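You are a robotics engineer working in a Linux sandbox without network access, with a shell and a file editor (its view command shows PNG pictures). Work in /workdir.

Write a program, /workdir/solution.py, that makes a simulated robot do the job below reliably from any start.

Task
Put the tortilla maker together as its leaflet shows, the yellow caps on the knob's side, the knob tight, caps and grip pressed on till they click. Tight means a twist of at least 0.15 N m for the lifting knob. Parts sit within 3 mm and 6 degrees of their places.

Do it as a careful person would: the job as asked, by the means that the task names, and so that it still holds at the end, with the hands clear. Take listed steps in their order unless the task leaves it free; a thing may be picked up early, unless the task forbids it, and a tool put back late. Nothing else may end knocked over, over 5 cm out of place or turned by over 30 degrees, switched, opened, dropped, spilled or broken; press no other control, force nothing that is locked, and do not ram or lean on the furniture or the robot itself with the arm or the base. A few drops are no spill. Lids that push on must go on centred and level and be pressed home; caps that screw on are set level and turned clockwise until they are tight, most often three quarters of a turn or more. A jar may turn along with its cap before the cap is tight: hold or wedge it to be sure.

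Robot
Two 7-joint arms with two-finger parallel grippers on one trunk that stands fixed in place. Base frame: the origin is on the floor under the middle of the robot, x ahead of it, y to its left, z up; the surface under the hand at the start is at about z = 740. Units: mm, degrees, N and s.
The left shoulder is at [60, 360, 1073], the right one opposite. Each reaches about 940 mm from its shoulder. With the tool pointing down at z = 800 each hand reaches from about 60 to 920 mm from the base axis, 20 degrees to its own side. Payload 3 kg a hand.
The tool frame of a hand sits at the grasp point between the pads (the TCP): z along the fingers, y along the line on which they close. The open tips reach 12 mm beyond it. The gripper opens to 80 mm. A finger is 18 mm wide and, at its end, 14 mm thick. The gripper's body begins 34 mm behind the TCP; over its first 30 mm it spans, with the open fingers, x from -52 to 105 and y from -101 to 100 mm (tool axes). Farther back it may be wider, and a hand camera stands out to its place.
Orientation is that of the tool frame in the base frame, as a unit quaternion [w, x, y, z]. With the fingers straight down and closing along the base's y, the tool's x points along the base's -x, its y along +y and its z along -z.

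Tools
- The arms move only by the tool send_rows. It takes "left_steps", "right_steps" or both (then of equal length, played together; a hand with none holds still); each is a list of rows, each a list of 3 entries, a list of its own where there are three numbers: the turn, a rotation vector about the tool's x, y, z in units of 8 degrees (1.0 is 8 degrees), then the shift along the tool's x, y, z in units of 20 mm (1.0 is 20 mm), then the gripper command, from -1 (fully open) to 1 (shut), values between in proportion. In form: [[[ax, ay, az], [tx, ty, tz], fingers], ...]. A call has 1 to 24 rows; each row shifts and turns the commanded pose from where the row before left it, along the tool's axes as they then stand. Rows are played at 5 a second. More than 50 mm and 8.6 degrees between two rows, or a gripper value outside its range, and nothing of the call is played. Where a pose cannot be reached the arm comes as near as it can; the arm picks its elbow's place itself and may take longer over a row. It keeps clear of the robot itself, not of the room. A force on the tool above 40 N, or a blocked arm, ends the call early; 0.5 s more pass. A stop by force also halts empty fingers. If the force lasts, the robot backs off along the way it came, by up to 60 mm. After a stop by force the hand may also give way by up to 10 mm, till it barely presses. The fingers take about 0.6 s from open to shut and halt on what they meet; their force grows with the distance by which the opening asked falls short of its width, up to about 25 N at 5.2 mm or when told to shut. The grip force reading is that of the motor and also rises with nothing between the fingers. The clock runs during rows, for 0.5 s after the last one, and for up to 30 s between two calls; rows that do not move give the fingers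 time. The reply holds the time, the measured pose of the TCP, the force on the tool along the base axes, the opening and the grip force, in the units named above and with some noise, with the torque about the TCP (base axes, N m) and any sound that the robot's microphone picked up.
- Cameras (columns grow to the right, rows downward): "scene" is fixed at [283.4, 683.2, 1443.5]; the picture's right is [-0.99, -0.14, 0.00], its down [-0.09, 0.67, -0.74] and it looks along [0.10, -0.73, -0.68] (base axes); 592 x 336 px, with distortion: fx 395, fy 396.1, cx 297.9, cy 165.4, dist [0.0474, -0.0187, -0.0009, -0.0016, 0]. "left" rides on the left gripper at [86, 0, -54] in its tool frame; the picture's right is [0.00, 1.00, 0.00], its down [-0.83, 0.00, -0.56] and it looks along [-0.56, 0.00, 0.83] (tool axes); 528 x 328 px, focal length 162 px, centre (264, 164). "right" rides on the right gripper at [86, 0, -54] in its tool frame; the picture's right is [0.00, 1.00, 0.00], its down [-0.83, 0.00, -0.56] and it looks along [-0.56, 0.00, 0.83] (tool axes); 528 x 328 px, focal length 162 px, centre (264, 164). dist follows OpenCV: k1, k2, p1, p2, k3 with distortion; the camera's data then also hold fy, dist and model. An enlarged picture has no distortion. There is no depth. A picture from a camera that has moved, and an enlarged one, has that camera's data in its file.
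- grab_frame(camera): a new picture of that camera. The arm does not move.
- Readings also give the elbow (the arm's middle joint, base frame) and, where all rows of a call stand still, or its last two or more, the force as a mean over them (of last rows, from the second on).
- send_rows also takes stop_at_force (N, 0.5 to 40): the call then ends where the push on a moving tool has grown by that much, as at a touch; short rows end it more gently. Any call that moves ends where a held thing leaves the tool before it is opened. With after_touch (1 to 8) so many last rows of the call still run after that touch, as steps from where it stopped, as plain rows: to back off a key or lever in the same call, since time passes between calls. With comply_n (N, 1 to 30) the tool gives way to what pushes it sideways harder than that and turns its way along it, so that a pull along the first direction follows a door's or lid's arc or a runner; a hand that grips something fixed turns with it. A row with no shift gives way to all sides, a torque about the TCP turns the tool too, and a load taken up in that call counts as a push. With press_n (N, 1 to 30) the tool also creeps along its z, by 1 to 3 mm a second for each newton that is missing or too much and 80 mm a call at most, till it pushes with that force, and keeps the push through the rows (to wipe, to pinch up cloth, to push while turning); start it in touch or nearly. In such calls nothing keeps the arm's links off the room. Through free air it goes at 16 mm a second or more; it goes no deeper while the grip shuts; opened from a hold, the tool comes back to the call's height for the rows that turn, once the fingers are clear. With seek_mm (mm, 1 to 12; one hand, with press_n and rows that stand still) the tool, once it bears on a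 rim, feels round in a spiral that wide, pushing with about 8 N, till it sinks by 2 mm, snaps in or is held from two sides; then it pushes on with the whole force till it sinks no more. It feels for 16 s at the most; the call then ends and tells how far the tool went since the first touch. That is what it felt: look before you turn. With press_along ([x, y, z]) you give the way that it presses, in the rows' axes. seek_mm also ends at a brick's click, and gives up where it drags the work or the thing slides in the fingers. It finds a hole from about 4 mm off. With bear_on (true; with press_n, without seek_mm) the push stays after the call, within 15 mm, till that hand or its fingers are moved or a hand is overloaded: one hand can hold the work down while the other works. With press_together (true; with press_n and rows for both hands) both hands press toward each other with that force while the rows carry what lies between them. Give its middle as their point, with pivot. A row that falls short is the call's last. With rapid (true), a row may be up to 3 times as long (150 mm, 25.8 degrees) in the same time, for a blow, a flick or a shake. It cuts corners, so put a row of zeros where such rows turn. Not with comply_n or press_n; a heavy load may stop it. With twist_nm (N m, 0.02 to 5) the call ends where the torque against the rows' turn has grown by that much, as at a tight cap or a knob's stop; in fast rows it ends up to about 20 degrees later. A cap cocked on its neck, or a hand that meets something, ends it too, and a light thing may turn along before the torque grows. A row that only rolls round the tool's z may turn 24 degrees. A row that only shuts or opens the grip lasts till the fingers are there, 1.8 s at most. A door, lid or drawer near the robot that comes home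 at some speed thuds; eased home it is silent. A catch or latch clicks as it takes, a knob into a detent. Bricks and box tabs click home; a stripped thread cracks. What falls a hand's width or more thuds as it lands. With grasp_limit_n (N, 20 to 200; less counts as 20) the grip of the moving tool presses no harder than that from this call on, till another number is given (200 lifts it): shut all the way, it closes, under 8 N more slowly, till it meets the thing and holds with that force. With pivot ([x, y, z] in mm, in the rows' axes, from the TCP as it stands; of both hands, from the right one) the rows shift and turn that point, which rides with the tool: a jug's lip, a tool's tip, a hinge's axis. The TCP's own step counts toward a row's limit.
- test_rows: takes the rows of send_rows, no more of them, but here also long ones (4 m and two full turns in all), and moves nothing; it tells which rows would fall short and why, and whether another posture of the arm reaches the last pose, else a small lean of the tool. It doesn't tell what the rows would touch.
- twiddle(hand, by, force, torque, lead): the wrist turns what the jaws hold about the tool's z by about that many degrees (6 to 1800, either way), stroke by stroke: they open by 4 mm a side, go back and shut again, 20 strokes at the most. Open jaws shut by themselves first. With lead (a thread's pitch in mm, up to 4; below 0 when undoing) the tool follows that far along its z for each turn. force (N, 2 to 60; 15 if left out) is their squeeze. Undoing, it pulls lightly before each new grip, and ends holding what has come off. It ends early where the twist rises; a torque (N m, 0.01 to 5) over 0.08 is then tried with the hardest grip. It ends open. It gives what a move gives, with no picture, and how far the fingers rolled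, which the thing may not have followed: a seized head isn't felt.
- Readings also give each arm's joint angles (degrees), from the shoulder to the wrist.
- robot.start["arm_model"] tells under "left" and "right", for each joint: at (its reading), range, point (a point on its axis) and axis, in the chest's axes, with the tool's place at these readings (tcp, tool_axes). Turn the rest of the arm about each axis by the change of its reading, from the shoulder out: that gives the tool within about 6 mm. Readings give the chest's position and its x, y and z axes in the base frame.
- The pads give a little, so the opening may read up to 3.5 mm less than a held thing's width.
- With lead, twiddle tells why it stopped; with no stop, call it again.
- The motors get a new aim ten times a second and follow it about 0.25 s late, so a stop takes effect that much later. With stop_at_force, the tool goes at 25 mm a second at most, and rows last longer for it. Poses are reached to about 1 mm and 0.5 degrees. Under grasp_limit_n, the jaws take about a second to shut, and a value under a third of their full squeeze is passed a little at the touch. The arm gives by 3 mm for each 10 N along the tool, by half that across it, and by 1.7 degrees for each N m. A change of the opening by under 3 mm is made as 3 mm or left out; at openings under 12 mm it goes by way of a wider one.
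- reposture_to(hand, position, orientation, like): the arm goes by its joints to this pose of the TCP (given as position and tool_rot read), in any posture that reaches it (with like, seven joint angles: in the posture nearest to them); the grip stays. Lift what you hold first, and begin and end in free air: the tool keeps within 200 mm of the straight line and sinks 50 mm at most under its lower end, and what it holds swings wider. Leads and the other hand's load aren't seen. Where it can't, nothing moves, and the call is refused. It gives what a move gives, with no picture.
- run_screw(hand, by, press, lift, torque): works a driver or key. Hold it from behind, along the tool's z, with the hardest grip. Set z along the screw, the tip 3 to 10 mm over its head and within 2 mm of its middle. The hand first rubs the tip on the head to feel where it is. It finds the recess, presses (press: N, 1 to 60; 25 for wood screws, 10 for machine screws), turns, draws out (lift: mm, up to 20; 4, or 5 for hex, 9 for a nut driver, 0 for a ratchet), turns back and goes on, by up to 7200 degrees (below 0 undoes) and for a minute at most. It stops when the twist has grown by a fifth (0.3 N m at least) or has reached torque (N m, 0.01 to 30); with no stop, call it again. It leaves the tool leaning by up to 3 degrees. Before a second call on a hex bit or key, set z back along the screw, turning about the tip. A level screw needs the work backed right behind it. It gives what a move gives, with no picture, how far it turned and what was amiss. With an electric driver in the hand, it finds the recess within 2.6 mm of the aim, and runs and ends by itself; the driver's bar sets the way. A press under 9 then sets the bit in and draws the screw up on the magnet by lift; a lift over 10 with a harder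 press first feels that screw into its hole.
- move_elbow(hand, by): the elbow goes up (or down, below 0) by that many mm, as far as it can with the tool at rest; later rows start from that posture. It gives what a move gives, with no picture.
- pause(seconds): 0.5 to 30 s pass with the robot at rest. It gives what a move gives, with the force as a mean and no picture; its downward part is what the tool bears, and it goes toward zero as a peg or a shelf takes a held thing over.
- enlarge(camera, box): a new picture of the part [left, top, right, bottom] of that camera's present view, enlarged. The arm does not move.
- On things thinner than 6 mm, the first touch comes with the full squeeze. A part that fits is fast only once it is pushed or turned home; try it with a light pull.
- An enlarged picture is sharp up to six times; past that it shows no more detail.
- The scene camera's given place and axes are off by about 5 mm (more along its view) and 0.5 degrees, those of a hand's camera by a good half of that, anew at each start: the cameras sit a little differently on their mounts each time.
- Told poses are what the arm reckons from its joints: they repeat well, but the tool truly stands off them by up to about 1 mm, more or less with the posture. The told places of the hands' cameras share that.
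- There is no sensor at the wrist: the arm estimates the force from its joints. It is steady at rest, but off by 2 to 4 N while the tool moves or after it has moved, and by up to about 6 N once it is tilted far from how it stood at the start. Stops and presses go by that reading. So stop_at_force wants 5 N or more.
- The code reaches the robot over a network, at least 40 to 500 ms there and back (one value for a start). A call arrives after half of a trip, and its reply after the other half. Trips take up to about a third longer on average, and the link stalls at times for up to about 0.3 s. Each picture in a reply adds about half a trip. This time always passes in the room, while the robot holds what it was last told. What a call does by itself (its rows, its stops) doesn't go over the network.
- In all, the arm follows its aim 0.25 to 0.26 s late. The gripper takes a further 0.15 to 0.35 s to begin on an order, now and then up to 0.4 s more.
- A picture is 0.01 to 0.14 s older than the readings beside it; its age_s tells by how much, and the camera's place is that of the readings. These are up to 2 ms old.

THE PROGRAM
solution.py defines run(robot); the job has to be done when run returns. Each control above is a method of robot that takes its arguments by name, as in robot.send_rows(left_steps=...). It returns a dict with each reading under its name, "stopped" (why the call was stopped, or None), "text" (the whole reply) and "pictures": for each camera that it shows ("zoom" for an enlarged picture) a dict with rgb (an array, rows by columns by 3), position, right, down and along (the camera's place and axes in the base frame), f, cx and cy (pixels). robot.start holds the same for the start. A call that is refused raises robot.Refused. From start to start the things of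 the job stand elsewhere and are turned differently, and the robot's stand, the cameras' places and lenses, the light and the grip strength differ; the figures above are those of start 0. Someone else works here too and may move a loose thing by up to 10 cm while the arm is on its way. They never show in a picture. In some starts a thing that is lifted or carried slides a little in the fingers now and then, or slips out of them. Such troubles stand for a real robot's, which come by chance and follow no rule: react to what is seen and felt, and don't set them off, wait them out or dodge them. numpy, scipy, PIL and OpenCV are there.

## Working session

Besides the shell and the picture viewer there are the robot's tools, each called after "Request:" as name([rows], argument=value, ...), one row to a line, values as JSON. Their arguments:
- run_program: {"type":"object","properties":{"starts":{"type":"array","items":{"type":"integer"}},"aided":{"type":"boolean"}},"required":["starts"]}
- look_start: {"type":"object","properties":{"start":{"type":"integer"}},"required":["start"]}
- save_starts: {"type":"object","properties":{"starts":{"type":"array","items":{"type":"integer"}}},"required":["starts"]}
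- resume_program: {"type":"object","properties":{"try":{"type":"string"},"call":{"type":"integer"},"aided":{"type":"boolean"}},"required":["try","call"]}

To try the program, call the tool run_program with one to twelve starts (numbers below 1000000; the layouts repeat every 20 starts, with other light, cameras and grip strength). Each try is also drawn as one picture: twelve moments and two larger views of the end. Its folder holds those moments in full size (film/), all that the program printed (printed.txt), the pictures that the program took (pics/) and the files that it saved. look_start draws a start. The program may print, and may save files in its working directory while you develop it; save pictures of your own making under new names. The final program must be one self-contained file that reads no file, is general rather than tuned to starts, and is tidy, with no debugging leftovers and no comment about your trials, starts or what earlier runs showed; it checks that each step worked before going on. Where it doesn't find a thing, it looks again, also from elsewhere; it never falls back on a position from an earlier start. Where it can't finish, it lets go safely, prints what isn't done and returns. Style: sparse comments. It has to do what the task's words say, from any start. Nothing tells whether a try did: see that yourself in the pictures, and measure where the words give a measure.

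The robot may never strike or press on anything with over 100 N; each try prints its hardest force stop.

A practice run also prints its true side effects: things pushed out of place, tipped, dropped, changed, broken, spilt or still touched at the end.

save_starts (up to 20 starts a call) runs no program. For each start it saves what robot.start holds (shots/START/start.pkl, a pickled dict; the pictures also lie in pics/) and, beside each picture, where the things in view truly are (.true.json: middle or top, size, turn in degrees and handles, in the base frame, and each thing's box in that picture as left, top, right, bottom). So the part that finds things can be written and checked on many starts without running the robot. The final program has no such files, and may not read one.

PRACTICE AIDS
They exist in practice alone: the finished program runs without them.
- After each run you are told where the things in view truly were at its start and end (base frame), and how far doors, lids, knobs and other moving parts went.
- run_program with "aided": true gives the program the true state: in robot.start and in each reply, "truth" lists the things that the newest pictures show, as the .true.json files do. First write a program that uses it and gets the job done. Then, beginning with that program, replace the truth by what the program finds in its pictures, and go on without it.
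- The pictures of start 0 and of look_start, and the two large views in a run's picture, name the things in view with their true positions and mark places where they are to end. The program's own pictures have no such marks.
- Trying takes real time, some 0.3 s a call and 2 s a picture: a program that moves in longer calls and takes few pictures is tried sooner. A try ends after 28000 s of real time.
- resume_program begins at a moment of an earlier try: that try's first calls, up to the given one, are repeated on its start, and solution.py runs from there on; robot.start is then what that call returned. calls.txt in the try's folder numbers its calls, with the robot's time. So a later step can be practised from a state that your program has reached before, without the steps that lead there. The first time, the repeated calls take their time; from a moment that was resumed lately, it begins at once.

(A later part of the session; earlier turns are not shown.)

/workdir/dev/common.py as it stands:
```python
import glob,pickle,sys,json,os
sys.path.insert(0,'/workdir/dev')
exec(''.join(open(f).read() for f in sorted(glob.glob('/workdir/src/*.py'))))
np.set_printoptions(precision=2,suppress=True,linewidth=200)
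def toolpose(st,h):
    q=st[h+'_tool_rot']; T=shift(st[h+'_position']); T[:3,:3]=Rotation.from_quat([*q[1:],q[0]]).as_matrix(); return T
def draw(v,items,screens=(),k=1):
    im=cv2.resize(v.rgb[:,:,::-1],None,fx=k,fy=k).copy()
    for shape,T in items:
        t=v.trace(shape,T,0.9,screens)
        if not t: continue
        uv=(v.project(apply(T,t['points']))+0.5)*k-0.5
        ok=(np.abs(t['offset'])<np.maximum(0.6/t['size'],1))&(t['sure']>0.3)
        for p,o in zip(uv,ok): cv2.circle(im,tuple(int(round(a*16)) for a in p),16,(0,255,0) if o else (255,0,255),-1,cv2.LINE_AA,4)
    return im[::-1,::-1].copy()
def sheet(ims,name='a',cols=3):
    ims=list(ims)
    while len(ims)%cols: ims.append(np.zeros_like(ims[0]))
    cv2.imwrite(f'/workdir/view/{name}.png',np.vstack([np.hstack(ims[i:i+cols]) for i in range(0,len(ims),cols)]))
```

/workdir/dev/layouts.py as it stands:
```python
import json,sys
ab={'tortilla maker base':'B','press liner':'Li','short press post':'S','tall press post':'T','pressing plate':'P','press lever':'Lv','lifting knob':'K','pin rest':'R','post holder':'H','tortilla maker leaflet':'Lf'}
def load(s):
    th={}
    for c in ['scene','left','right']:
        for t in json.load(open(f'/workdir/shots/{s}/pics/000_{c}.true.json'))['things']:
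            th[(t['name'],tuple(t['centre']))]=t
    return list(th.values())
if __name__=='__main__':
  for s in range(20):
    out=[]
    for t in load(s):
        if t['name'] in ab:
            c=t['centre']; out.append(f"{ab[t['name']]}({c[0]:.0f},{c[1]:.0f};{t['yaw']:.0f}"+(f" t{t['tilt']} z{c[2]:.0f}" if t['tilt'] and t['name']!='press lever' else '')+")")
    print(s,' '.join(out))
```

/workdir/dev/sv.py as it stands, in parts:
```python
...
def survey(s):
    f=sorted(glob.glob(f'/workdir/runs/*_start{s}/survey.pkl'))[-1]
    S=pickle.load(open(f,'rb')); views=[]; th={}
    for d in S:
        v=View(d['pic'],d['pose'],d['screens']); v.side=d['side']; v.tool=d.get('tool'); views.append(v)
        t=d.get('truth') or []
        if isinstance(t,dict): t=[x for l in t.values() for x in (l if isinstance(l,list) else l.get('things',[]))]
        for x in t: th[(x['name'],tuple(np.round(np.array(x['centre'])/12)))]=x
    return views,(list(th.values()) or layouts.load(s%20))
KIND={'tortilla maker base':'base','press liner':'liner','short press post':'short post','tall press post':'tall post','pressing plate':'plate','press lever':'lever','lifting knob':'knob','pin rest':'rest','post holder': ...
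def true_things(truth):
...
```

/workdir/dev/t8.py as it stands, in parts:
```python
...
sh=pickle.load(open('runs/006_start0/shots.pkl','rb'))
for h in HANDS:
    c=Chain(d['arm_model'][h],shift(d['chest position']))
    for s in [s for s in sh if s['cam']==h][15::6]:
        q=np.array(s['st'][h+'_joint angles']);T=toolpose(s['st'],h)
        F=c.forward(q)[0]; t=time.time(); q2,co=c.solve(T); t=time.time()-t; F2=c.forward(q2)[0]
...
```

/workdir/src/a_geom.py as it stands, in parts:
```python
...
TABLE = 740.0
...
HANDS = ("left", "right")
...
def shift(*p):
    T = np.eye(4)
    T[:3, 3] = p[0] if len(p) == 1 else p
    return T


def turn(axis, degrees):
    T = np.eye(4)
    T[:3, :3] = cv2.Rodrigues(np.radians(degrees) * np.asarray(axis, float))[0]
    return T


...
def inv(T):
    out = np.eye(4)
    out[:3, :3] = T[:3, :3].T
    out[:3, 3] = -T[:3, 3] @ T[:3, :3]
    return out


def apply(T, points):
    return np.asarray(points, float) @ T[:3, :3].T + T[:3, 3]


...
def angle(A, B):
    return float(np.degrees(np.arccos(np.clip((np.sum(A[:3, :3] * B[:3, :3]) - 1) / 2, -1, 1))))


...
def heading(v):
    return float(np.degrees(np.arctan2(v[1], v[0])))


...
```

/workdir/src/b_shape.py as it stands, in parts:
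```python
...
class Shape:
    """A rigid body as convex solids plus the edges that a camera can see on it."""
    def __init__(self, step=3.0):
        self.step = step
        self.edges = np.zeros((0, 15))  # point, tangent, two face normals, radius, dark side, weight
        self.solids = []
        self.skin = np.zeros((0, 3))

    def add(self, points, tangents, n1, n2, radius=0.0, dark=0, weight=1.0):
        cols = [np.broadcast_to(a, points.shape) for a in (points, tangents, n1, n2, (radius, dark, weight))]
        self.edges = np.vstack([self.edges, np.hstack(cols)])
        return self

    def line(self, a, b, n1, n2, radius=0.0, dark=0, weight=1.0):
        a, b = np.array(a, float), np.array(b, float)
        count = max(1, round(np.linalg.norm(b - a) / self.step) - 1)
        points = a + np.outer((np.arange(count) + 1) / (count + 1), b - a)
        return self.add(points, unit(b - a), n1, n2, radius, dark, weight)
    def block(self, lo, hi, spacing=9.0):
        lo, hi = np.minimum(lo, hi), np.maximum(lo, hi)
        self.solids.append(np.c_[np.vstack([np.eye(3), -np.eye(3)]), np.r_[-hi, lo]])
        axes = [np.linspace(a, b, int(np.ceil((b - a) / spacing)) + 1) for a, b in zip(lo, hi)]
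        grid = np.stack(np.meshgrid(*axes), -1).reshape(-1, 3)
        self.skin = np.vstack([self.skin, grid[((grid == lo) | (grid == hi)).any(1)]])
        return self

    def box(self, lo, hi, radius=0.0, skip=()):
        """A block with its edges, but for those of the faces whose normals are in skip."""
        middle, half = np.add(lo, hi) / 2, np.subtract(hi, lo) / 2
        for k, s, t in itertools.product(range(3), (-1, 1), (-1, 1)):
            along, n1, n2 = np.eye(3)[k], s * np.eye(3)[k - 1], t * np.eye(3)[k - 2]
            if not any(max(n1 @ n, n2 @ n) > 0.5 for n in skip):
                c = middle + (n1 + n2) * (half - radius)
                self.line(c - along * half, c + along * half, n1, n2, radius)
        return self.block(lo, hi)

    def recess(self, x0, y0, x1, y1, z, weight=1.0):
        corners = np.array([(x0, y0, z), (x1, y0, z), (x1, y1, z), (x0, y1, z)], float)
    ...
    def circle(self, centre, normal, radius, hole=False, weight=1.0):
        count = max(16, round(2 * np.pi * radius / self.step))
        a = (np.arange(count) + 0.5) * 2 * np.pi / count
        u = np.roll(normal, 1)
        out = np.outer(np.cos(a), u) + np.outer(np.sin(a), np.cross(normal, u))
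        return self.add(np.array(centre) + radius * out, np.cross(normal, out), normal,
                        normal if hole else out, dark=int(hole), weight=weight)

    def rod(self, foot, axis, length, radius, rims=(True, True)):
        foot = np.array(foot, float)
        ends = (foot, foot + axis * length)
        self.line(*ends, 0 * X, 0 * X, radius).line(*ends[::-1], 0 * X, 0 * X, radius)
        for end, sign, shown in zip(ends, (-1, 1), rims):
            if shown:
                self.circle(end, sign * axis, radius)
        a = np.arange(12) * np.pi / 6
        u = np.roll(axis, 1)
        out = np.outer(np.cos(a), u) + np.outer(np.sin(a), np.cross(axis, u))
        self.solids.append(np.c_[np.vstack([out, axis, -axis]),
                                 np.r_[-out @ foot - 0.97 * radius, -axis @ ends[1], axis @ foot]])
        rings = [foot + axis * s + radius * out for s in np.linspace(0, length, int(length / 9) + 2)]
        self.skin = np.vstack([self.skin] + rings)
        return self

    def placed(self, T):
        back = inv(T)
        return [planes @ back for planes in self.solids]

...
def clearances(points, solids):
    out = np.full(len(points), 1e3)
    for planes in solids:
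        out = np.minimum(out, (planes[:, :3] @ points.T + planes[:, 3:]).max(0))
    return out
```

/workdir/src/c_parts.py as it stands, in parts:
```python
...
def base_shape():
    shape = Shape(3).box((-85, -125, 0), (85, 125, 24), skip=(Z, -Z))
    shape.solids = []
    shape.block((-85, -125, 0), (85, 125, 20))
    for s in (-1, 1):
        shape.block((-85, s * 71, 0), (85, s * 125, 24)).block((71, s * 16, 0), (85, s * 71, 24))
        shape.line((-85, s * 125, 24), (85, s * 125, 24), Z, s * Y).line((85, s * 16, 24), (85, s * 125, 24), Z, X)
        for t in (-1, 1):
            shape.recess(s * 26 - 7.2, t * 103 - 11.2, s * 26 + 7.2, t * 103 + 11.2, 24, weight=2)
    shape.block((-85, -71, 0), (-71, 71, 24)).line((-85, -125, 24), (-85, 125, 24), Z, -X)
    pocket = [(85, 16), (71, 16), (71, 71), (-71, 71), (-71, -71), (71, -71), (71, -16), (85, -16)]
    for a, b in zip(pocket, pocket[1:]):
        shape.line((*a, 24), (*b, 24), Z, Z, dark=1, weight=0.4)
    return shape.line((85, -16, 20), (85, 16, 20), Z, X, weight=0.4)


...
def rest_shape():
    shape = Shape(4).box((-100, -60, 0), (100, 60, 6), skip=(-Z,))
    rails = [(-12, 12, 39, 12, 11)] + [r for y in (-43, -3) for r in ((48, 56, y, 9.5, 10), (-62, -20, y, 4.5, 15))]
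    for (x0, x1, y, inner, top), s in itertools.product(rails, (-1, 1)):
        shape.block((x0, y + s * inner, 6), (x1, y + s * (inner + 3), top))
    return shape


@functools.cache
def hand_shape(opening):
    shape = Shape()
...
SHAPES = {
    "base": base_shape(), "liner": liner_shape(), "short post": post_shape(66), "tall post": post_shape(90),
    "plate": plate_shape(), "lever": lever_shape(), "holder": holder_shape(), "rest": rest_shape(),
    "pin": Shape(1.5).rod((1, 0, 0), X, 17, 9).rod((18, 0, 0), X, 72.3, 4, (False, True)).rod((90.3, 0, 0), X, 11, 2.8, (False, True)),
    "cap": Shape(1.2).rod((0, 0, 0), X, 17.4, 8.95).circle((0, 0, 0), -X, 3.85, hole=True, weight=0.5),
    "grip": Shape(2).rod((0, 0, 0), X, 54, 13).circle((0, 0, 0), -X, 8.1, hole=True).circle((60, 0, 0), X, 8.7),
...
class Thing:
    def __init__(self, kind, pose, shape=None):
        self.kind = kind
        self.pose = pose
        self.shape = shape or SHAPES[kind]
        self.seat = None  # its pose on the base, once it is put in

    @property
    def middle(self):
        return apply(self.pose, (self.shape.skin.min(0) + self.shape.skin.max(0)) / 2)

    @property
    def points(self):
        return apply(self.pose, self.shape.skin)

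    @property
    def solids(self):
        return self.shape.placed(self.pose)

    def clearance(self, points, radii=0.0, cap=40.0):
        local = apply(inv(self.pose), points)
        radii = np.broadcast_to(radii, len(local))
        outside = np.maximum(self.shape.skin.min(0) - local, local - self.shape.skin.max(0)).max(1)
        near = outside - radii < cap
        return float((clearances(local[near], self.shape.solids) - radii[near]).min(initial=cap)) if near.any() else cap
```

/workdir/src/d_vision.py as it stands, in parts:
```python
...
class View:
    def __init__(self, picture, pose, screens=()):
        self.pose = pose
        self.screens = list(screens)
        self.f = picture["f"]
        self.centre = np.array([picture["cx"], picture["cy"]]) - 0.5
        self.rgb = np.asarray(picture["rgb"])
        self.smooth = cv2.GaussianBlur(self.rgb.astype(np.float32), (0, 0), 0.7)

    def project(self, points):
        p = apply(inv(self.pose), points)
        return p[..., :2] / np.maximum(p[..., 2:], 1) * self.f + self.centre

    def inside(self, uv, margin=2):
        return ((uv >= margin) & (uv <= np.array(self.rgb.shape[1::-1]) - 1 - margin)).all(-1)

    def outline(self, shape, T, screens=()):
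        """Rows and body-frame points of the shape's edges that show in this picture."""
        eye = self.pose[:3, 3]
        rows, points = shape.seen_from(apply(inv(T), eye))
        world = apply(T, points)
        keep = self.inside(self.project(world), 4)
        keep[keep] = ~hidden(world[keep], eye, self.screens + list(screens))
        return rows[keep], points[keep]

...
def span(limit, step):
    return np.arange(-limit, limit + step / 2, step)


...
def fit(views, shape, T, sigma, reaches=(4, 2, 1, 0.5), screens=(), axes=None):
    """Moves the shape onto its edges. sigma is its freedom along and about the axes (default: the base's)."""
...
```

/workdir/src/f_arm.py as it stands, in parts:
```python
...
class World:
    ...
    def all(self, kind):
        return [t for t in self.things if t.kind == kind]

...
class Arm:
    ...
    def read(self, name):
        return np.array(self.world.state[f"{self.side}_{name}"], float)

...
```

View /workdir/view/a.png

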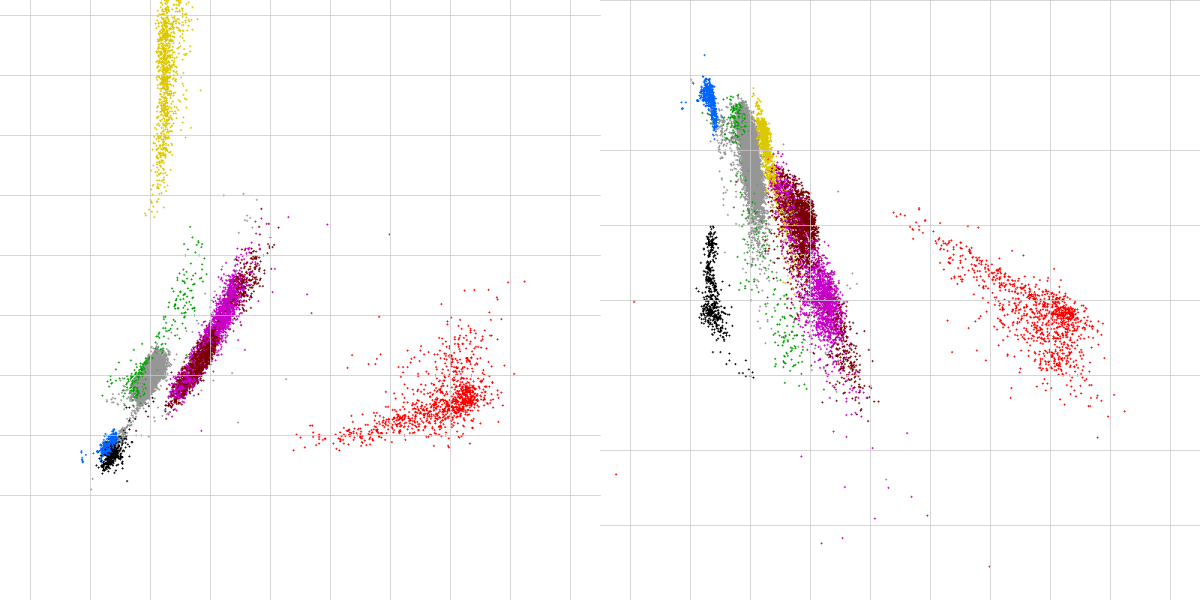

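```bash
cd /workdir && cat > dev/t13.py <<'EOF'
from sv import *
ims=[]
for s in [25,28,30]:
    views,truth=survey(s)
    for k in (20,25,35):
        v=views[k]; im=v.rgb[:,:,::-1].copy()
        im=np.clip((im.astype(float)/255)**0.8*255,0,255).astype(np.uint8)
        e=-520 if s!=30 else -620
        for d,c in ((0,(0,0,255)),(-50,(0,255,0)),(-100,(255,0,0))):
            for x in range(-400,1200,100):
                cv2.circle(im,tuple(v.project([x,e+d,0]).round().astype(int).tolist()),1,c,-1)
        for x in range(300,1200,50): cv2.circle(im,tuple(v.project([x,e,740]).round().astype(int).tolist()),1,(255,0,255),-1)
        ims.append(im[::-1,::-1])
sheet(ims,'a',3)
EOF
python3 -W ignore dev/t13.py
```

```text
(no output)
```

View /workdir/view/a.png

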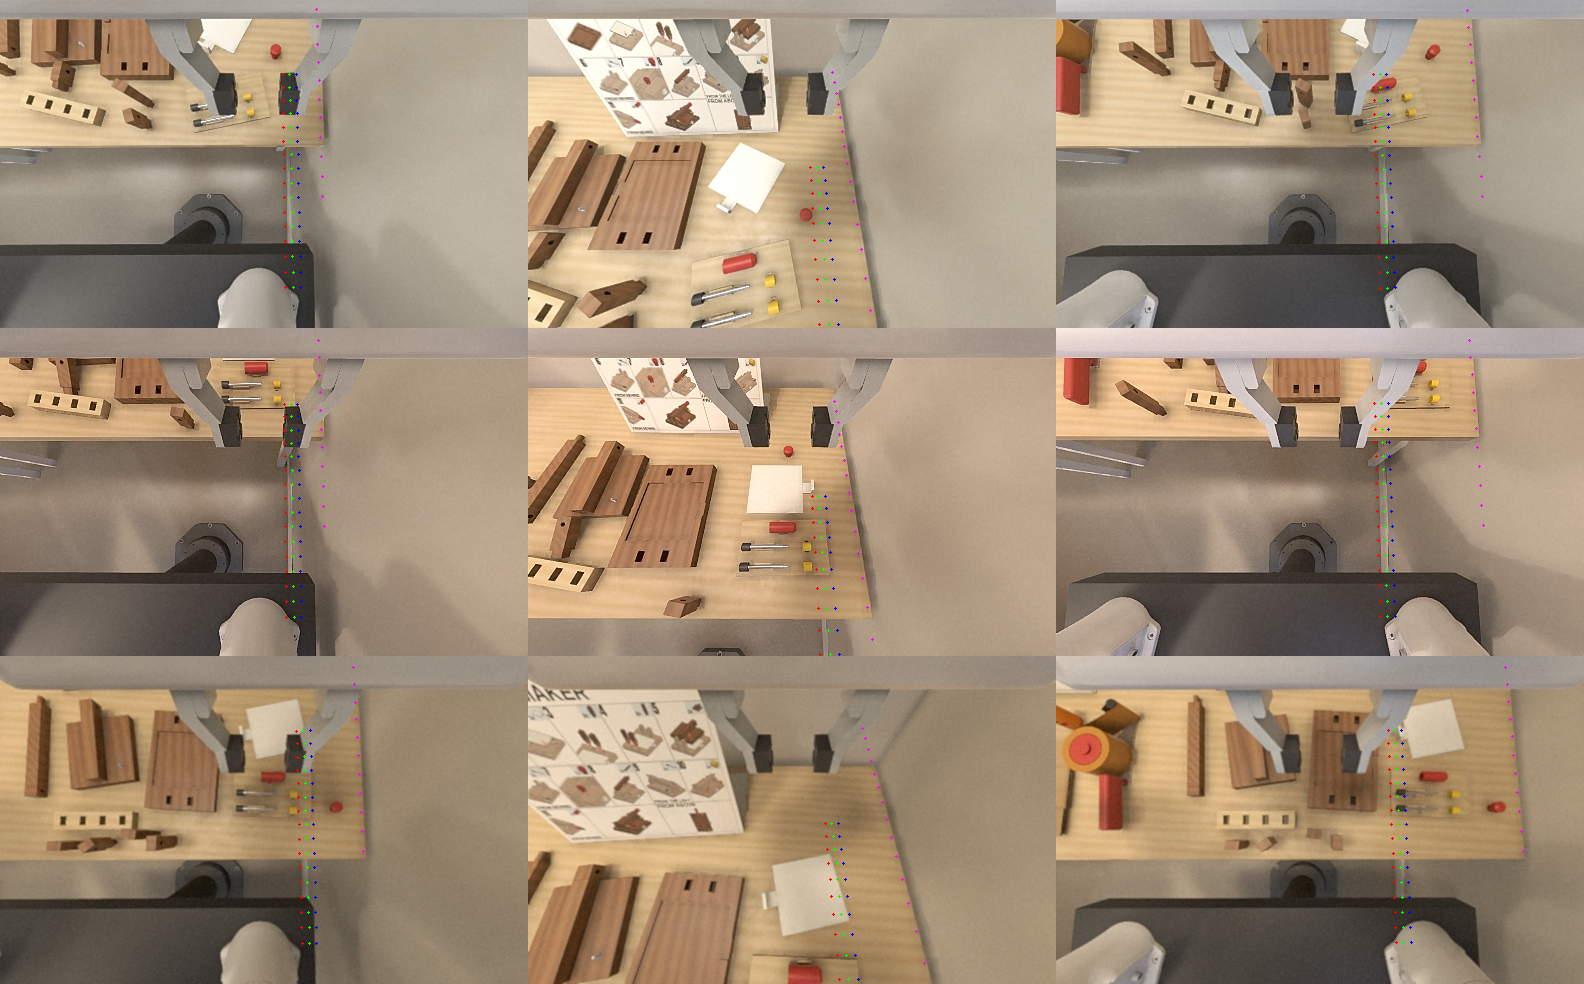

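```bash
cd /workdir
python3 - <<'EOF'
import re
p='/workdir/src/b_shape.py'; s=open(p).read()
s=s.replace("""        self.solids = []
        self.skin = np.zeros((0, 3))
""","""        self.solids = []
        self.pieces = []
        self.skin = np.zeros((0, 3))

    def solid(self, planes, points):
        self.solids.append(planes)
        self.pieces.append(points)
        self.skin = np.vstack(self.pieces)
        self.lo, self.hi = self.skin.min(0), self.skin.max(0)
        self.middle = (self.lo + self.hi) / 2
        return self
""")
s=s.replace("""        self.solids.append(np.c_[np.vstack([np.eye(3), -np.eye(3)]), np.r_[-hi, lo]])
""","")
s=s.replace("""        self.skin = np.vstack([self.skin, grid[((grid == lo) | (grid == hi)).any(1)]])
        return self
""","""        return self.solid(np.c_[np.vstack([np.eye(3), -np.eye(3)]), np.r_[-hi, lo]],
                          grid[((grid == lo) | (grid == hi)).any(1)])
""")
s=s.replace("""        self.solids.append(np.c_[np.vstack([out, axis, -axis]),
                                 np.r_[-out @ foot - 0.97 * radius, -axis @ ends[1], axis @ foot]])
""","""        planes = np.c_[np.vstack([out, axis, -axis]), np.r_[-out @ foot - 0.97 * radius, -axis @ ends[1], axis @ foot]]
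""")
s=s.replace("""        self.skin = np.vstack([self.skin] + rings)
        return self
""","""        return self.solid(planes, np.vstack(rings))
""")
s=s.replace("def box(self, lo, hi, radius=0.0, skip=()):\n        \"\"\"A block with its edges, but for those of the faces whose normals are in skip.\"\"\"",
 "def cage(self, lo, hi, radius=0.0, skip=()):\n        \"\"\"The edges of a block, but for those of the faces whose normals are in skip.\"\"\"")
s=s.replace("""        return self.block(lo, hi)

    def recess""","""        return self

    def box(self, lo, hi, radius=0.0, skip=()):
        return self.cage(lo, hi, radius, skip).block(lo, hi)

    def recess""")
open(p,'w').write(s)
p='/workdir/src/c_parts.py'; s=open(p).read()
s=s.replace("""    shape = Shape(3).box((-85, -125, 0), (85, 125, 24), skip=(Z, -Z))
    shape.solids = []
    shape.block((-85, -125, 0), (85, 125, 20))
""","""    shape = Shape(3).cage((-85, -125, 0), (85, 125, 24), skip=(Z, -Z)).block((-85, -125, 0), (85, 125, 20))
""")
s=s.replace("(self.shape.skin.min(0) + self.shape.skin.max(0)) / 2","self.shape.middle").replace("self.shape.skin.min(0) - local, local - self.shape.skin.max(0)","self.shape.lo - local, local - self.shape.hi")
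s=s.replace('''@functools.cache
def hand_shape''','''def leaflet_shape():
    """The leaning board, with y along its foot and z up its face."""
    return Shape(6).cage((0, -210, 0), (0.1, 210, 297), skip=(X,)).block((0, -210, 0), (30, 210, 297), 20)


@functools.cache
def hand_shape''')
s=s.replace('''"rest": rest_shape(),
''','''"rest": rest_shape(),
    "leaflet": leaflet_shape(),
''')
open(p,'w').write(s)
p='/workdir/src/d_vision.py'; s=open(p).read()
s=s.replace("""    def __init__(self, picture, pose, screens=()):
        self.pose = pose
        self.screens = list(screens)
""","""    def __init__(self, picture, pose, hand=None):
        self.pose = pose
        self.hand = hand
        self.screens = hand.solids[:7] if hand else []
        self.tint = None  # the table's colour to this camera
""")
s=s.replace('''    def outline(self, shape, T''','''    def cover(self, pieces, margin):
        """The pixels on which these convex sets of points fall."""
        mask = np.zeros(self.rgb.shape[:2], np.uint8)
        for points in pieces:
            points = points[apply(inv(self.pose), points)[:, 2] > 8]
            if len(points):
                cv2.fillConvexPoly(mask, cv2.convexHull(self.project(points).round().astype(np.int32)), 1)
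        return cv2.dilate(mask, None, iterations=margin) > 0

    @functools.cached_property
    def chroma(self):
        return -np.diff(np.log(self.smooth + 3), axis=2)

    def mask(self, colour):
        warmth, yellowness = np.moveaxis(self.chroma - self.tint, 2, 0)
        redness, light = warmth - 0.52 * yellowness, self.smooth[..., 1]
        grey = (warmth + yellowness < -0.22) & (np.abs(redness) < 0.12)
        if colour == "shade":
            reach = int(self.f / 30) * 2 + 1
            return (light < 0.75 * cv2.morphologyEx(light, cv2.MORPH_CLOSE, np.ones((reach, reach)))) & ~grey & (np.abs(redness + 0.03) < 0.1)
        return {"table": (np.abs(redness) < 0.07) & (np.abs(warmth + yellowness) < 0.17),
                "walnut": (redness > 0.07) & (redness < 0.3), "red": redness > 0.35, "yellow": redness < -0.13,
                "white": grey & (light > 85), "steel": grey, "any": np.abs(redness) > 0.09}[colour]

    def outline(self, shape, T''')
open(p,'w').write(s)
p='/workdir/dev/sv.py'; s=open(p).read()
s=s.replace("v=View(d['pic'],d['pose'],d['screens']); v.side=d['side']; v.tool=d.get('tool'); views.append(v)",
"""pl=d['screens'][6]; R=pl[:3,:3].T; tool=np.eye(4); tool[:3,:3]=R; tool[:3,3]=R@(-pl[:3,3]-np.array([20,101,-34]))
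        v=View(d['pic'],d['pose'],Thing('hand',tool,hand_shape(26))); v.side=d['side']; views.append(v)""")
s=s.replace("    return views,(list","    for h in HANDS:\n        vs=[v for v in views if v.side==h]; t=table_tint(vs)\n        for v in vs: v.tint=t\n    return views,(list")
open(p,'w').write(s)
EOF
cat > src/e_find.py <<'EOF'
# ---------------------------------------------------------------- finding things

def table_tint(views):
    """The table's colour: the warmer half of the brighter half of what lies on its plane."""
    spots = np.stack(np.meshgrid(span(180, 12) + 650, span(480, 12), TABLE), -1).reshape(-1, 3)
    samples = []
    for view in views:
        uv = view.project(spots)
        u, v = uv[view.inside(uv)].round().astype(int).T
        if len(u) > 50:
            samples.append(view.chroma[v, u][view.smooth[v, u, 1] >= np.median(view.smooth[v, u, 1])])
    samples = np.vstack(samples)
    tint = np.median(samples[samples[:, 1] > np.median(samples[:, 1])], 0)
    for _ in range(3):
        tint = samples[np.linalg.norm(samples - tint, axis=1) < 0.08].mean(0)
    return tint


EOF
cat > dev/t14.py <<'EOF'
from sv import *
ims=[]
for s,k in [(22,12),(23,37),(26,36),(27,37),(28,11),(21,26)]:
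    views,truth=survey(s); print(s,views[0].tint,views[-1].tint)
    v=views[k]; im=v.rgb[:,:,::-1].copy(); m=np.zeros_like(im)
    for c,col in (('table',(90,130,150)),('walnut',(0,50,120)),('red',(0,0,255)),('yellow',(0,255,255)),('steel',(255,0,0)),('white',(255,255,255)),('shade',(0,255,0))): m[v.mask(c)]=col
    h=v.cover([apply(v.hand.pose,p) for p in v.hand.shape.pieces[:7]],2); im[h]=im[h]*0.6+np.array([0,80,0])
    ims+= [im[::-1,::-1],m[::-1,::-1]]
sheet([cv2.resize(i,None,fx=.75,fy=.75) for i in ims],'a',4)
EOF
python3 -W ignore dev/t14.py
```

```text
22 [0.11 0.21] [0.09 0.21]
23 [0.2  0.37] [0.19 0.38]
26 [0.16 0.27] [0.22 0.3 ]
27 [0.11 0.25] [0.17 0.3 ]
28 [0.22 0.34] [0.25 0.36]
21 [0.15 0.27] [0.15 0.26]
```

View /workdir/view/a.png

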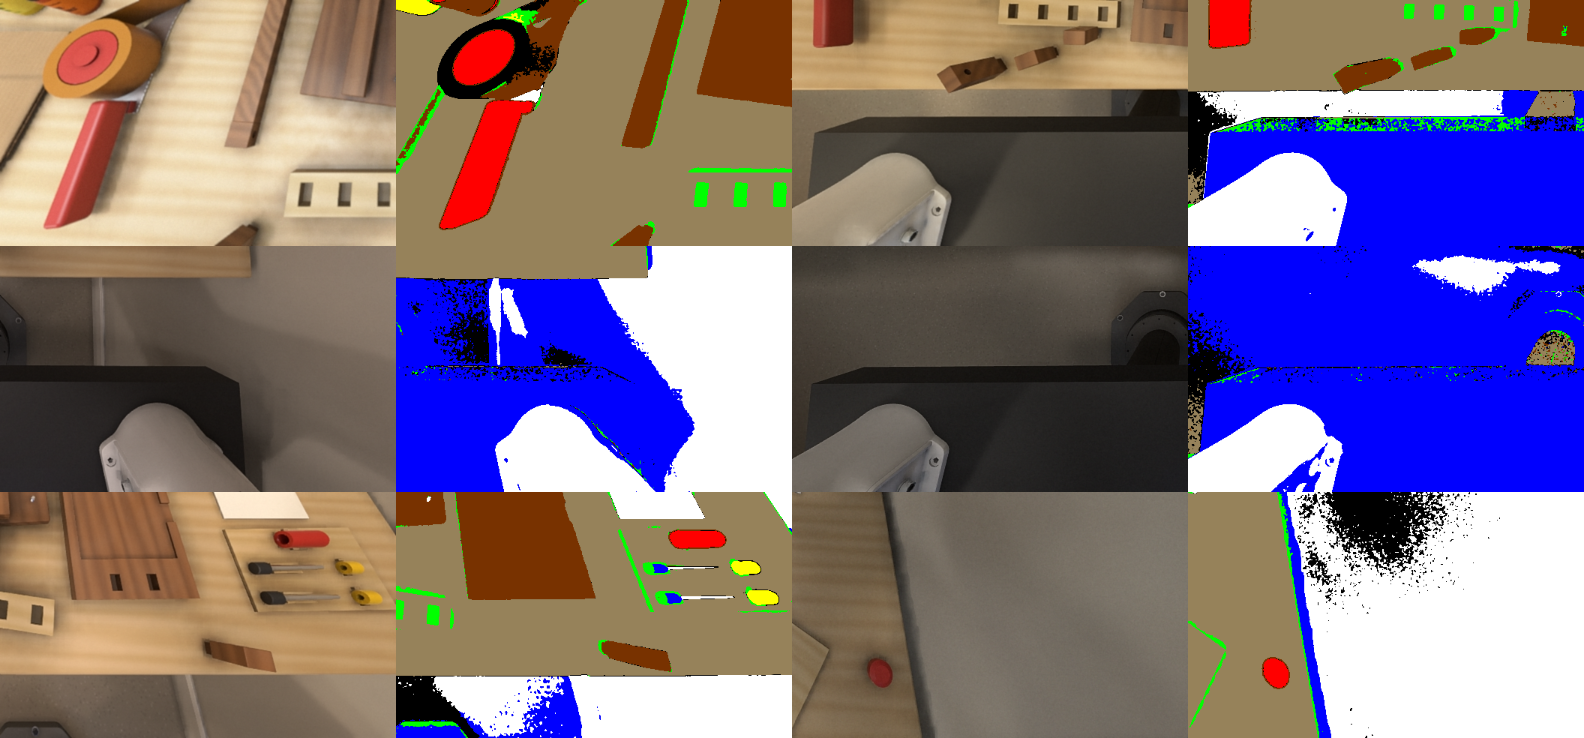

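```bash
cd /workdir && python3 - <<'EOF'
p='/workdir/src/d_vision.py'; s=open(p).read()
s=s.replace('''"white": grey & (light > 85), "steel": grey, "any": np.abs(redness) > 0.09}[colour]''','''"white": grey & (light > 85), "steel": grey | (light < 60) & (warmth < 0.03),
                "any": np.abs(redness) > 0.09}[colour]''')
open(p,'w').write(s)
p='/workdir/src/c_parts.py'; s=open(p).read()
s=s.replace('''    @property
    def solids(self):''','''    @property
    def pieces(self):
        return [apply(self.pose, points) for points in self.shape.pieces]

    @property
    def solids(self):''')
open(p,'w').write(s)
EOF
python3 - <<'EOF'
p='/workdir/src/e_find.py'; s=open(p).read()
s+='''COLOUR = {"base": "walnut", "plate": "walnut", "lever": "walnut", "tall post": "walnut", "short post": "walnut",
          "leaflet": "white", "liner": "white", "holder": "shade", "grip": "red", "knob": "red", "cap": "yellow", "pin": "steel"}
UPRIGHT = np.eye(4)
POST_STANCES = [UPRIGHT, turn(Y, 90), turn(X, 90), turn(X, 180)]
STANCES = {"leaflet": [turn(Y, 27)], "lever": [UPRIGHT, turn(Y, 90)], "short post": POST_STANCES, "tall post": POST_STANCES,
           "cap": [UPRIGHT, turn(Y, 90), turn(Y, -90)], "grip": [UPRIGHT, turn(Y, -90)], "knob": [UPRIGHT, turn(Y, 74), turn(Y, 180)]}
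REGION = np.array([(150, -660), (1100, 520)])
CELL = 4


def hull(views, colour, corner, size, known=(), cell=CELL):
    """For each cell of a grid (z, x, y), the share of the views in which it has the colour."""
    hits, votes = np.zeros((2, size[2], size[0], size[1]), np.float32)
    for view in views:
        mask = view.mask(colour)
        explained = view.cover([p for t in known if colour in ("any", COLOUR.get(t.kind)) for p in t.pieces], 2)
        screened = view.cover([p for t in known for p in t.pieces], 1)
        weight = np.where(explained, 0.05, np.where(screened & ~mask, 0.3, 1.0)) * ~view.cover(view.hand.pieces[:7], 5)
        layers = np.dstack([weight * np.where(explained, 0.4, mask), weight]).astype(np.float32)
        lens = np.array([(view.f, 0, view.centre[0]), (0, view.f, view.centre[1]), (0, 0, 1)]) @ inv(view.pose)[:3]
        for k in range(size[2]):
            to_pixels = np.c_[cell * lens[:, 1], cell * lens[:, 0], lens @ (*corner[:2], corner[2] + cell * k, 1)]
            warped = cv2.warpPerspective(layers, to_pixels, (size[1], size[0]), flags=cv2.INTER_NEAREST | cv2.WARP_INVERSE_MAP)
            hits[k] += warped[..., 0]
            votes[k] += warped[..., 1]
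    return hits / (votes + 0.02)


@functools.cache
def probes(kind, stance):
    """Points that should and should not have the thing's colour, about its middle, and the middle's height."""
    shape = SHAPES[kind]
    T = STANCES.get(kind, [UPRIGHT])[stance] @ shift(-shape.middle)
    skin, solids = apply(T, shape.skin), shape.placed(T)
    floor = apply(T, (0, 0, 0))[2] if kind == "leaflet" else skin[:, 2].min()
    points = np.random.default_rng(0).uniform(skin.min(0) - 9, skin.max(0) + 9, (40000, 3))
    points = points[(points[:, 2] > floor) & (points[:, 2] < floor + (25 if kind == "leaflet" else 100))]
    gap = clearances(points, solids)
    lateral = clearances(points * (1, 1, 0) + (0, 0, floor + 2), solids)
    inner, outer = points[gap < -0.7], points[(gap > 4) & (gap < 9) & (lateral > -12)]
    if kind == "holder":
        holes = np.array([(x + dx, dy, 10) for x in (-72, -24, 24, 72) for dx in (-4, 4) for dy in (-7, 0, 7)])
        inner, outer = holes, np.vstack([holes + (24, 0, 0), holes - (16, 0, 0)])
    return inner[:160], outer[:160], -floor


def guesses(grid, corner, kind, allowed, count):
    """The poses at which the thing best fills the coloured cells."""
    shape = SHAPES[kind]
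    large = np.linalg.norm(shape.hi - shape.lo) > 150
    pad = 56 if large else 18
    padded = np.pad(grid, ((2, 16), (pad, pad), (pad, pad)), "edge")
    strides = np.array(padded.strides)[[1, 2, 0]] // padded.itemsize
    found = []
    for stance, pose in enumerate(STANCES.get(kind, [UPRIGHT])):
        inner, outer, height = probes(kind, stance)
        pivot = inner.mean(0) * (1, 1, 0)
        level = int((height + inner[:, 2].mean()) / CELL)
        near = cv2.dilate(grid[level], None, iterations=7 if kind == "holder" else 1)
        cells = np.argwhere((near > 0.55) & allowed)
        cells = cells[(cells % 2 == 0).all(1)] if large else cells
        for yaw in range(0, 360, 5 if large else 15) if len(cells) else ():
            offsets = [np.floor(apply(turn(Z, yaw), p - pivot + (0, 0, height)) / CELL + (0.5, 0.5, 0)).astype(int) for p in (inner, outer)]
            filled, spilt = (padded.ravel()[(cells @ strides[:2])[:, None] + (o + (pad, pad, 2)) @ strides].mean(1) for o in offsets)
            score = filled - 0.6 * spilt
            for k in np.argsort(-score)[:4]:
                place = shift(*(corner[:2] + CELL * cells[k]), corner[2] - CELL / 2 + height)
                found.append((score[k], place @ turn(Z, yaw) @ shift(-pivot) @ pose @ shift(-shape.middle)))
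    best = []
    for score, T in sorted(found, key=lambda f: -f[0]):
        if len(best) == count or score < 0.3 or best and score < best[0][0] - 0.2:
            break
        if all(angle(T, U) > 25 or np.linalg.norm(apply(T, shape.middle) - apply(U, shape.middle)) > 15 for _, U in best):
            best.append((score, T))
    return best


def sharpest(views, point, count=5):
    showing = [v for v in views if v.inside(v.project(point), -20)]
    return sorted(showing, key=lambda v: np.linalg.norm(v.pose[:3, 3] - point) / v.f)[:count]


'''
open(p,'w').write(s)
EOF
cat > dev/t15.py <<'EOF'
from sv import *
import time
for s in map(int,sys.argv[1:]):
    views,truth=survey(s); views=[v for i,v in enumerate(views) if i%5]; tt=true_things(truth)
    corner=np.r_[REGION[0],TABLE+2]; size=[*(np.ptp(REGION,axis=0)//CELL).tolist(),25]
    t0=time.time()
    top=hull(views,'table',corner,size[:2]+[1])[0]>0.5
    top=cv2.morphologyEx(top.astype(np.uint8),cv2.MORPH_OPEN,np.ones((5,5)))
    rows=np.flatnonzero(top.mean(1)>0.25); cols=np.flatnonzero(top[rows].mean(0)>0.15)
    allowed=np.zeros_like(top,bool); allowed[rows[0]:rows[-1],cols[0]:]=True
    print(s,'table',corner[0]+CELL*rows[[0,-1]],corner[1]+CELL*cols[0],time.time()-t0)
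    known=[]
    for kind in ['leaflet','liner','base','plate','lever','tall post','tall post','short post','short post','holder','grip','knob','cap','cap','pin','pin']:
        t0=time.time()
        g=hull(views,COLOUR[kind],corner,size[:2]+[25 if 'post' in kind else 12],known); t1=time.time()
        G=guesses(g,corner,kind,allowed,6); t2=time.time()
        res=[]
        for sc,T in G:
            th=Thing(kind,T); vs=sharpest(views,th.middle)
            T2,sup=fit(vs,th.shape,T,(8,8,1,.5,.5,8),(7,4,2,1.5),[x for t in known for x in t.solids if t.clearance(th.points,cap=100)<100]); res.append((sup,sc,T2))
        sup,sc,T=max(res,key=lambda r:r[0]+r[1]); th=Thing(kind,T); known.append(th)
        c=[t for t in tt if t.kind==kind]
        e=''
        if c:
            t=min(c,key=lambda t:np.linalg.norm(t.middle-th.middle)); e=f'{th.middle-t.middle} {angle(t.pose,th.pose):.0f} tilt{t.tilt}'
        else: e=f'{th.pose[:3,3]} {heading(th.pose[:3,0]):.0f}'+str([(t['centre'],t['yaw']) for t in truth if 'leaflet' in t['name']])
        print(f'{kind:10}',' '.join(f'{b:.2f}/{a:.2f}' for a,b,_ in res),'|',e,f'| {t1-t0:.1f} {t2-t1:.1f} {time.time()-t2:.1f}')
EOF
python3 -W ignore dev/t15.py 0 26
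```

```text
0 table [234. 906.] -524.0 0.12086749076843262
leaflet    0.58/0.16 0.56/0.12 0.55/0.23 0.54/0.15 0.54/0.23 0.53/0.18 | [804.1  -45.04 739.96] -174[] | 0.3 0.1 0.2
liner      0.58/0.84 0.56/0.60 0.53/0.61 0.53/0.77 0.51/0.29 0.51/0.09 | [-0.51  0.08 -1.71] 0 tilt0 | 0.3 0.1 0.3
base       0.62/0.87 0.62/0.84 0.59/0.40 0.55/0.14 0.53/0.26 0.53/0.08 | [ 0.4  -0.07 -1.64] 0 tilt0 | 0.3 0.1 0.5
plate      0.61/0.68 0.59/0.91 0.57/0.17 0.53/0.12 0.53/0.09 0.53/0.16 | [ 0.19 -0.13 -1.34] 0 tilt0 | 0.3 0.1 0.5
lever      0.72/0.96 0.70/0.85 0.68/0.81 0.65/0.46 0.65/0.47 0.64/0.26 | [ 1.13 -0.35 -1.08] 1 tilt90 | 0.3 0.1 0.3
tall post  0.82/0.55 0.82/0.55 0.78/0.78 0.77/0.55 0.76/0.22 0.76/0.64 | [ 0.86  0.9  -0.24] 1 tilt0 | 0.5 0.1 0.3
tall post  0.82/0.55 0.82/0.55 0.77/0.55 0.76/0.22 0.76/0.55 0.76/0.90 | [-0.4   0.05 -1.53] 178 tilt0 | 0.5 0.1 0.3
short post 0.86/0.88 0.85/0.88 0.84/0.55 0.82/0.54 0.80/0.34 0.77/0.34 | [ 0.56  0.35 -1.08] 1 tilt0 | 0.5 0.1 0.3
short post 0.75/0.85 0.75/0.85 0.75/0.85 0.74/0.31 0.74/0.33 0.73/0.30 | [ 0.12 -0.24 -1.1 ] 179 tilt0 | 0.5 0.1 0.3
holder     0.74/0.94 0.71/0.94 0.66/0.71 0.66/0.71 0.61/0.65 0.58/0.65 | [ 0.42  0.01 -1.48] 0 tilt0 | 0.3 0.0 0.4
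grip       0.80/0.57 0.79/0.74 0.78/0.39 0.77/0.38 0.76/0.40 0.76/0.39 | [-0.42 -0.35 -2.48] 0 tilt90 | 0.3 0.0 0.2
knob       0.85/0.32 0.84/0.39 0.83/0.28 0.83/0.27 0.83/0.82 0.82/0.43 | [-0.56  0.51 -1.32] 69 tilt0 | 0.3 0.0 0.3
cap        0.88/0.78 0.88/0.77 0.87/0.78 0.87/0.71 0.87/0.76 0.87/0.63 | [-0.12  0.47 -5.9 ] 91 tilt90 | 0.3 0.0 0.2
cap        0.87/0.71 0.87/0.69 0.87/0.72 0.86/0.57 0.86/0.62 0.86/0.66 | [ 0.19  0.6  -6.  ] 92 tilt90 | 0.3 0.0 0.2
pin        0.64/0.65 0.63/0.34 0.62/0.15 0.62/0.15 0.59/0.19 0.58/0.17 | [390.34 273.99  -6.01] 174 tilt90 | 0.3 0.1 0.2
pin        0.63/0.34 0.63/0.42 0.62/0.15 0.62/0.15 0.59/0.19 0.58/0.17 | [386.9   47.32  -6.04] 173 tilt90 | 0.3 0.1 0.3
26 table [330. 966.] -524.0 0.1228940486907959
leaflet    0.59/0.45 0.58/0.44 0.54/0.17 0.54/0.21 0.54/0.16 0.54/0.18 | [801.74  11.11 739.69] -179[([859.0, -3.0, 873.0], -90.0)] | 0.3 0.1 0.2
liner      0.57/0.97 0.53/0.76 0.53/0.67 0.52/0.77 0.51/0.39 0.49/0.06 | [-0.39 -0.52 -0.79] 1 tilt0 | 0.3 0.1 0.3
base       0.62/0.94 0.61/0.89 0.59/0.49 0.56/0.33 0.55/0.11 0.55/0.11 | [ 0.3   0.2  -1.37] 0 tilt0 | 0.3 0.1 0.5
plate      0.59/0.68 0.58/0.98 0.55/0.21 0.53/0.19 0.53/0.12 0.53/0.06 | [ 1.19  0.65 -1.23] 0 tilt0 | 0.3 0.1 0.4
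lever      0.68/0.50 0.68/0.50 0.67/0.70 0.65/0.47 0.65/0.72 0.64/0.24 | [-13.67  -0.45  -1.22] 0 tilt90 | 0.3 0.1 0.4
tall post  0.86/0.93 0.86/0.52 0.85/0.93 0.85/0.52 0.78/0.87 0.78/0.28 | [ 0.14  0.35 -1.12] 3 tilt0 | 0.5 0.1 0.2
tall post  0.78/0.87 0.78/0.28 0.77/0.25 0.77/0.27 0.75/0.24 0.74/0.36 | [ 0.47  0.88 -0.45] 177 tilt0 | 0.5 0.1 0.2
short post 0.78/0.87 0.78/0.87 0.77/0.38 0.75/0.31 0.75/0.87 0.75/0.34 | [ 0.41  1.39 -2.06] 1 tilt0 | 0.5 0.1 0.2
short post 0.71/0.85 0.70/0.50 0.66/0.33 0.65/0.34 0.64/0.65 0.64/0.45 | [ 0.36  0.53 -1.03] 90 tilt90 | 0.5 0.1 0.2
holder     0.94/0.99 0.94/0.99 0.77/0.76 | [-0.05  0.37 -1.17] 0 tilt0 | 0.3 0.0 0.2
grip       0.78/0.52 0.77/0.54 0.67/0.27 0.64/0.27 0.64/0.27 0.64/0.28 | [ 1.15 -5.06 -5.6 ] 178 tilt90 | 0.3 0.0 0.2
knob       0.85/0.36 0.85/0.75 0.84/0.33 0.84/0.33 0.84/0.42 0.83/0.42 | [-0.22  0.05 -0.64] 130 tilt0 | 0.3 0.0 0.3
cap        0.87/0.45 0.87/0.73 0.86/0.62 0.85/0.44 0.85/0.45 0.85/0.50 | [ 0.14 -1.09 -2.93] 170 tilt90 | 0.3 0.0 0.1
cap        0.86/0.62 0.85/0.44 0.84/0.46 0.84/0.43 0.84/0.52 0.84/0.43 | [ 0.48 -2.34 -3.79] 165 tilt90 | 0.3 0.0 0.1
pin        0.66/0.14 0.64/0.29 0.62/0.15 0.61/0.21 0.61/0.22 0.61/0.66 | [317.27 135.13  -6.05] 169 tilt90 | 0.3 0.1 0.3
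pin        0.66/0.14 0.64/0.29 0.62/0.15 0.61/0.21 0.61/0.22 0.61/0.22 | [256.54 -31.1   -6.07] 1 tilt90 | 0.3 0.1 0.3
```

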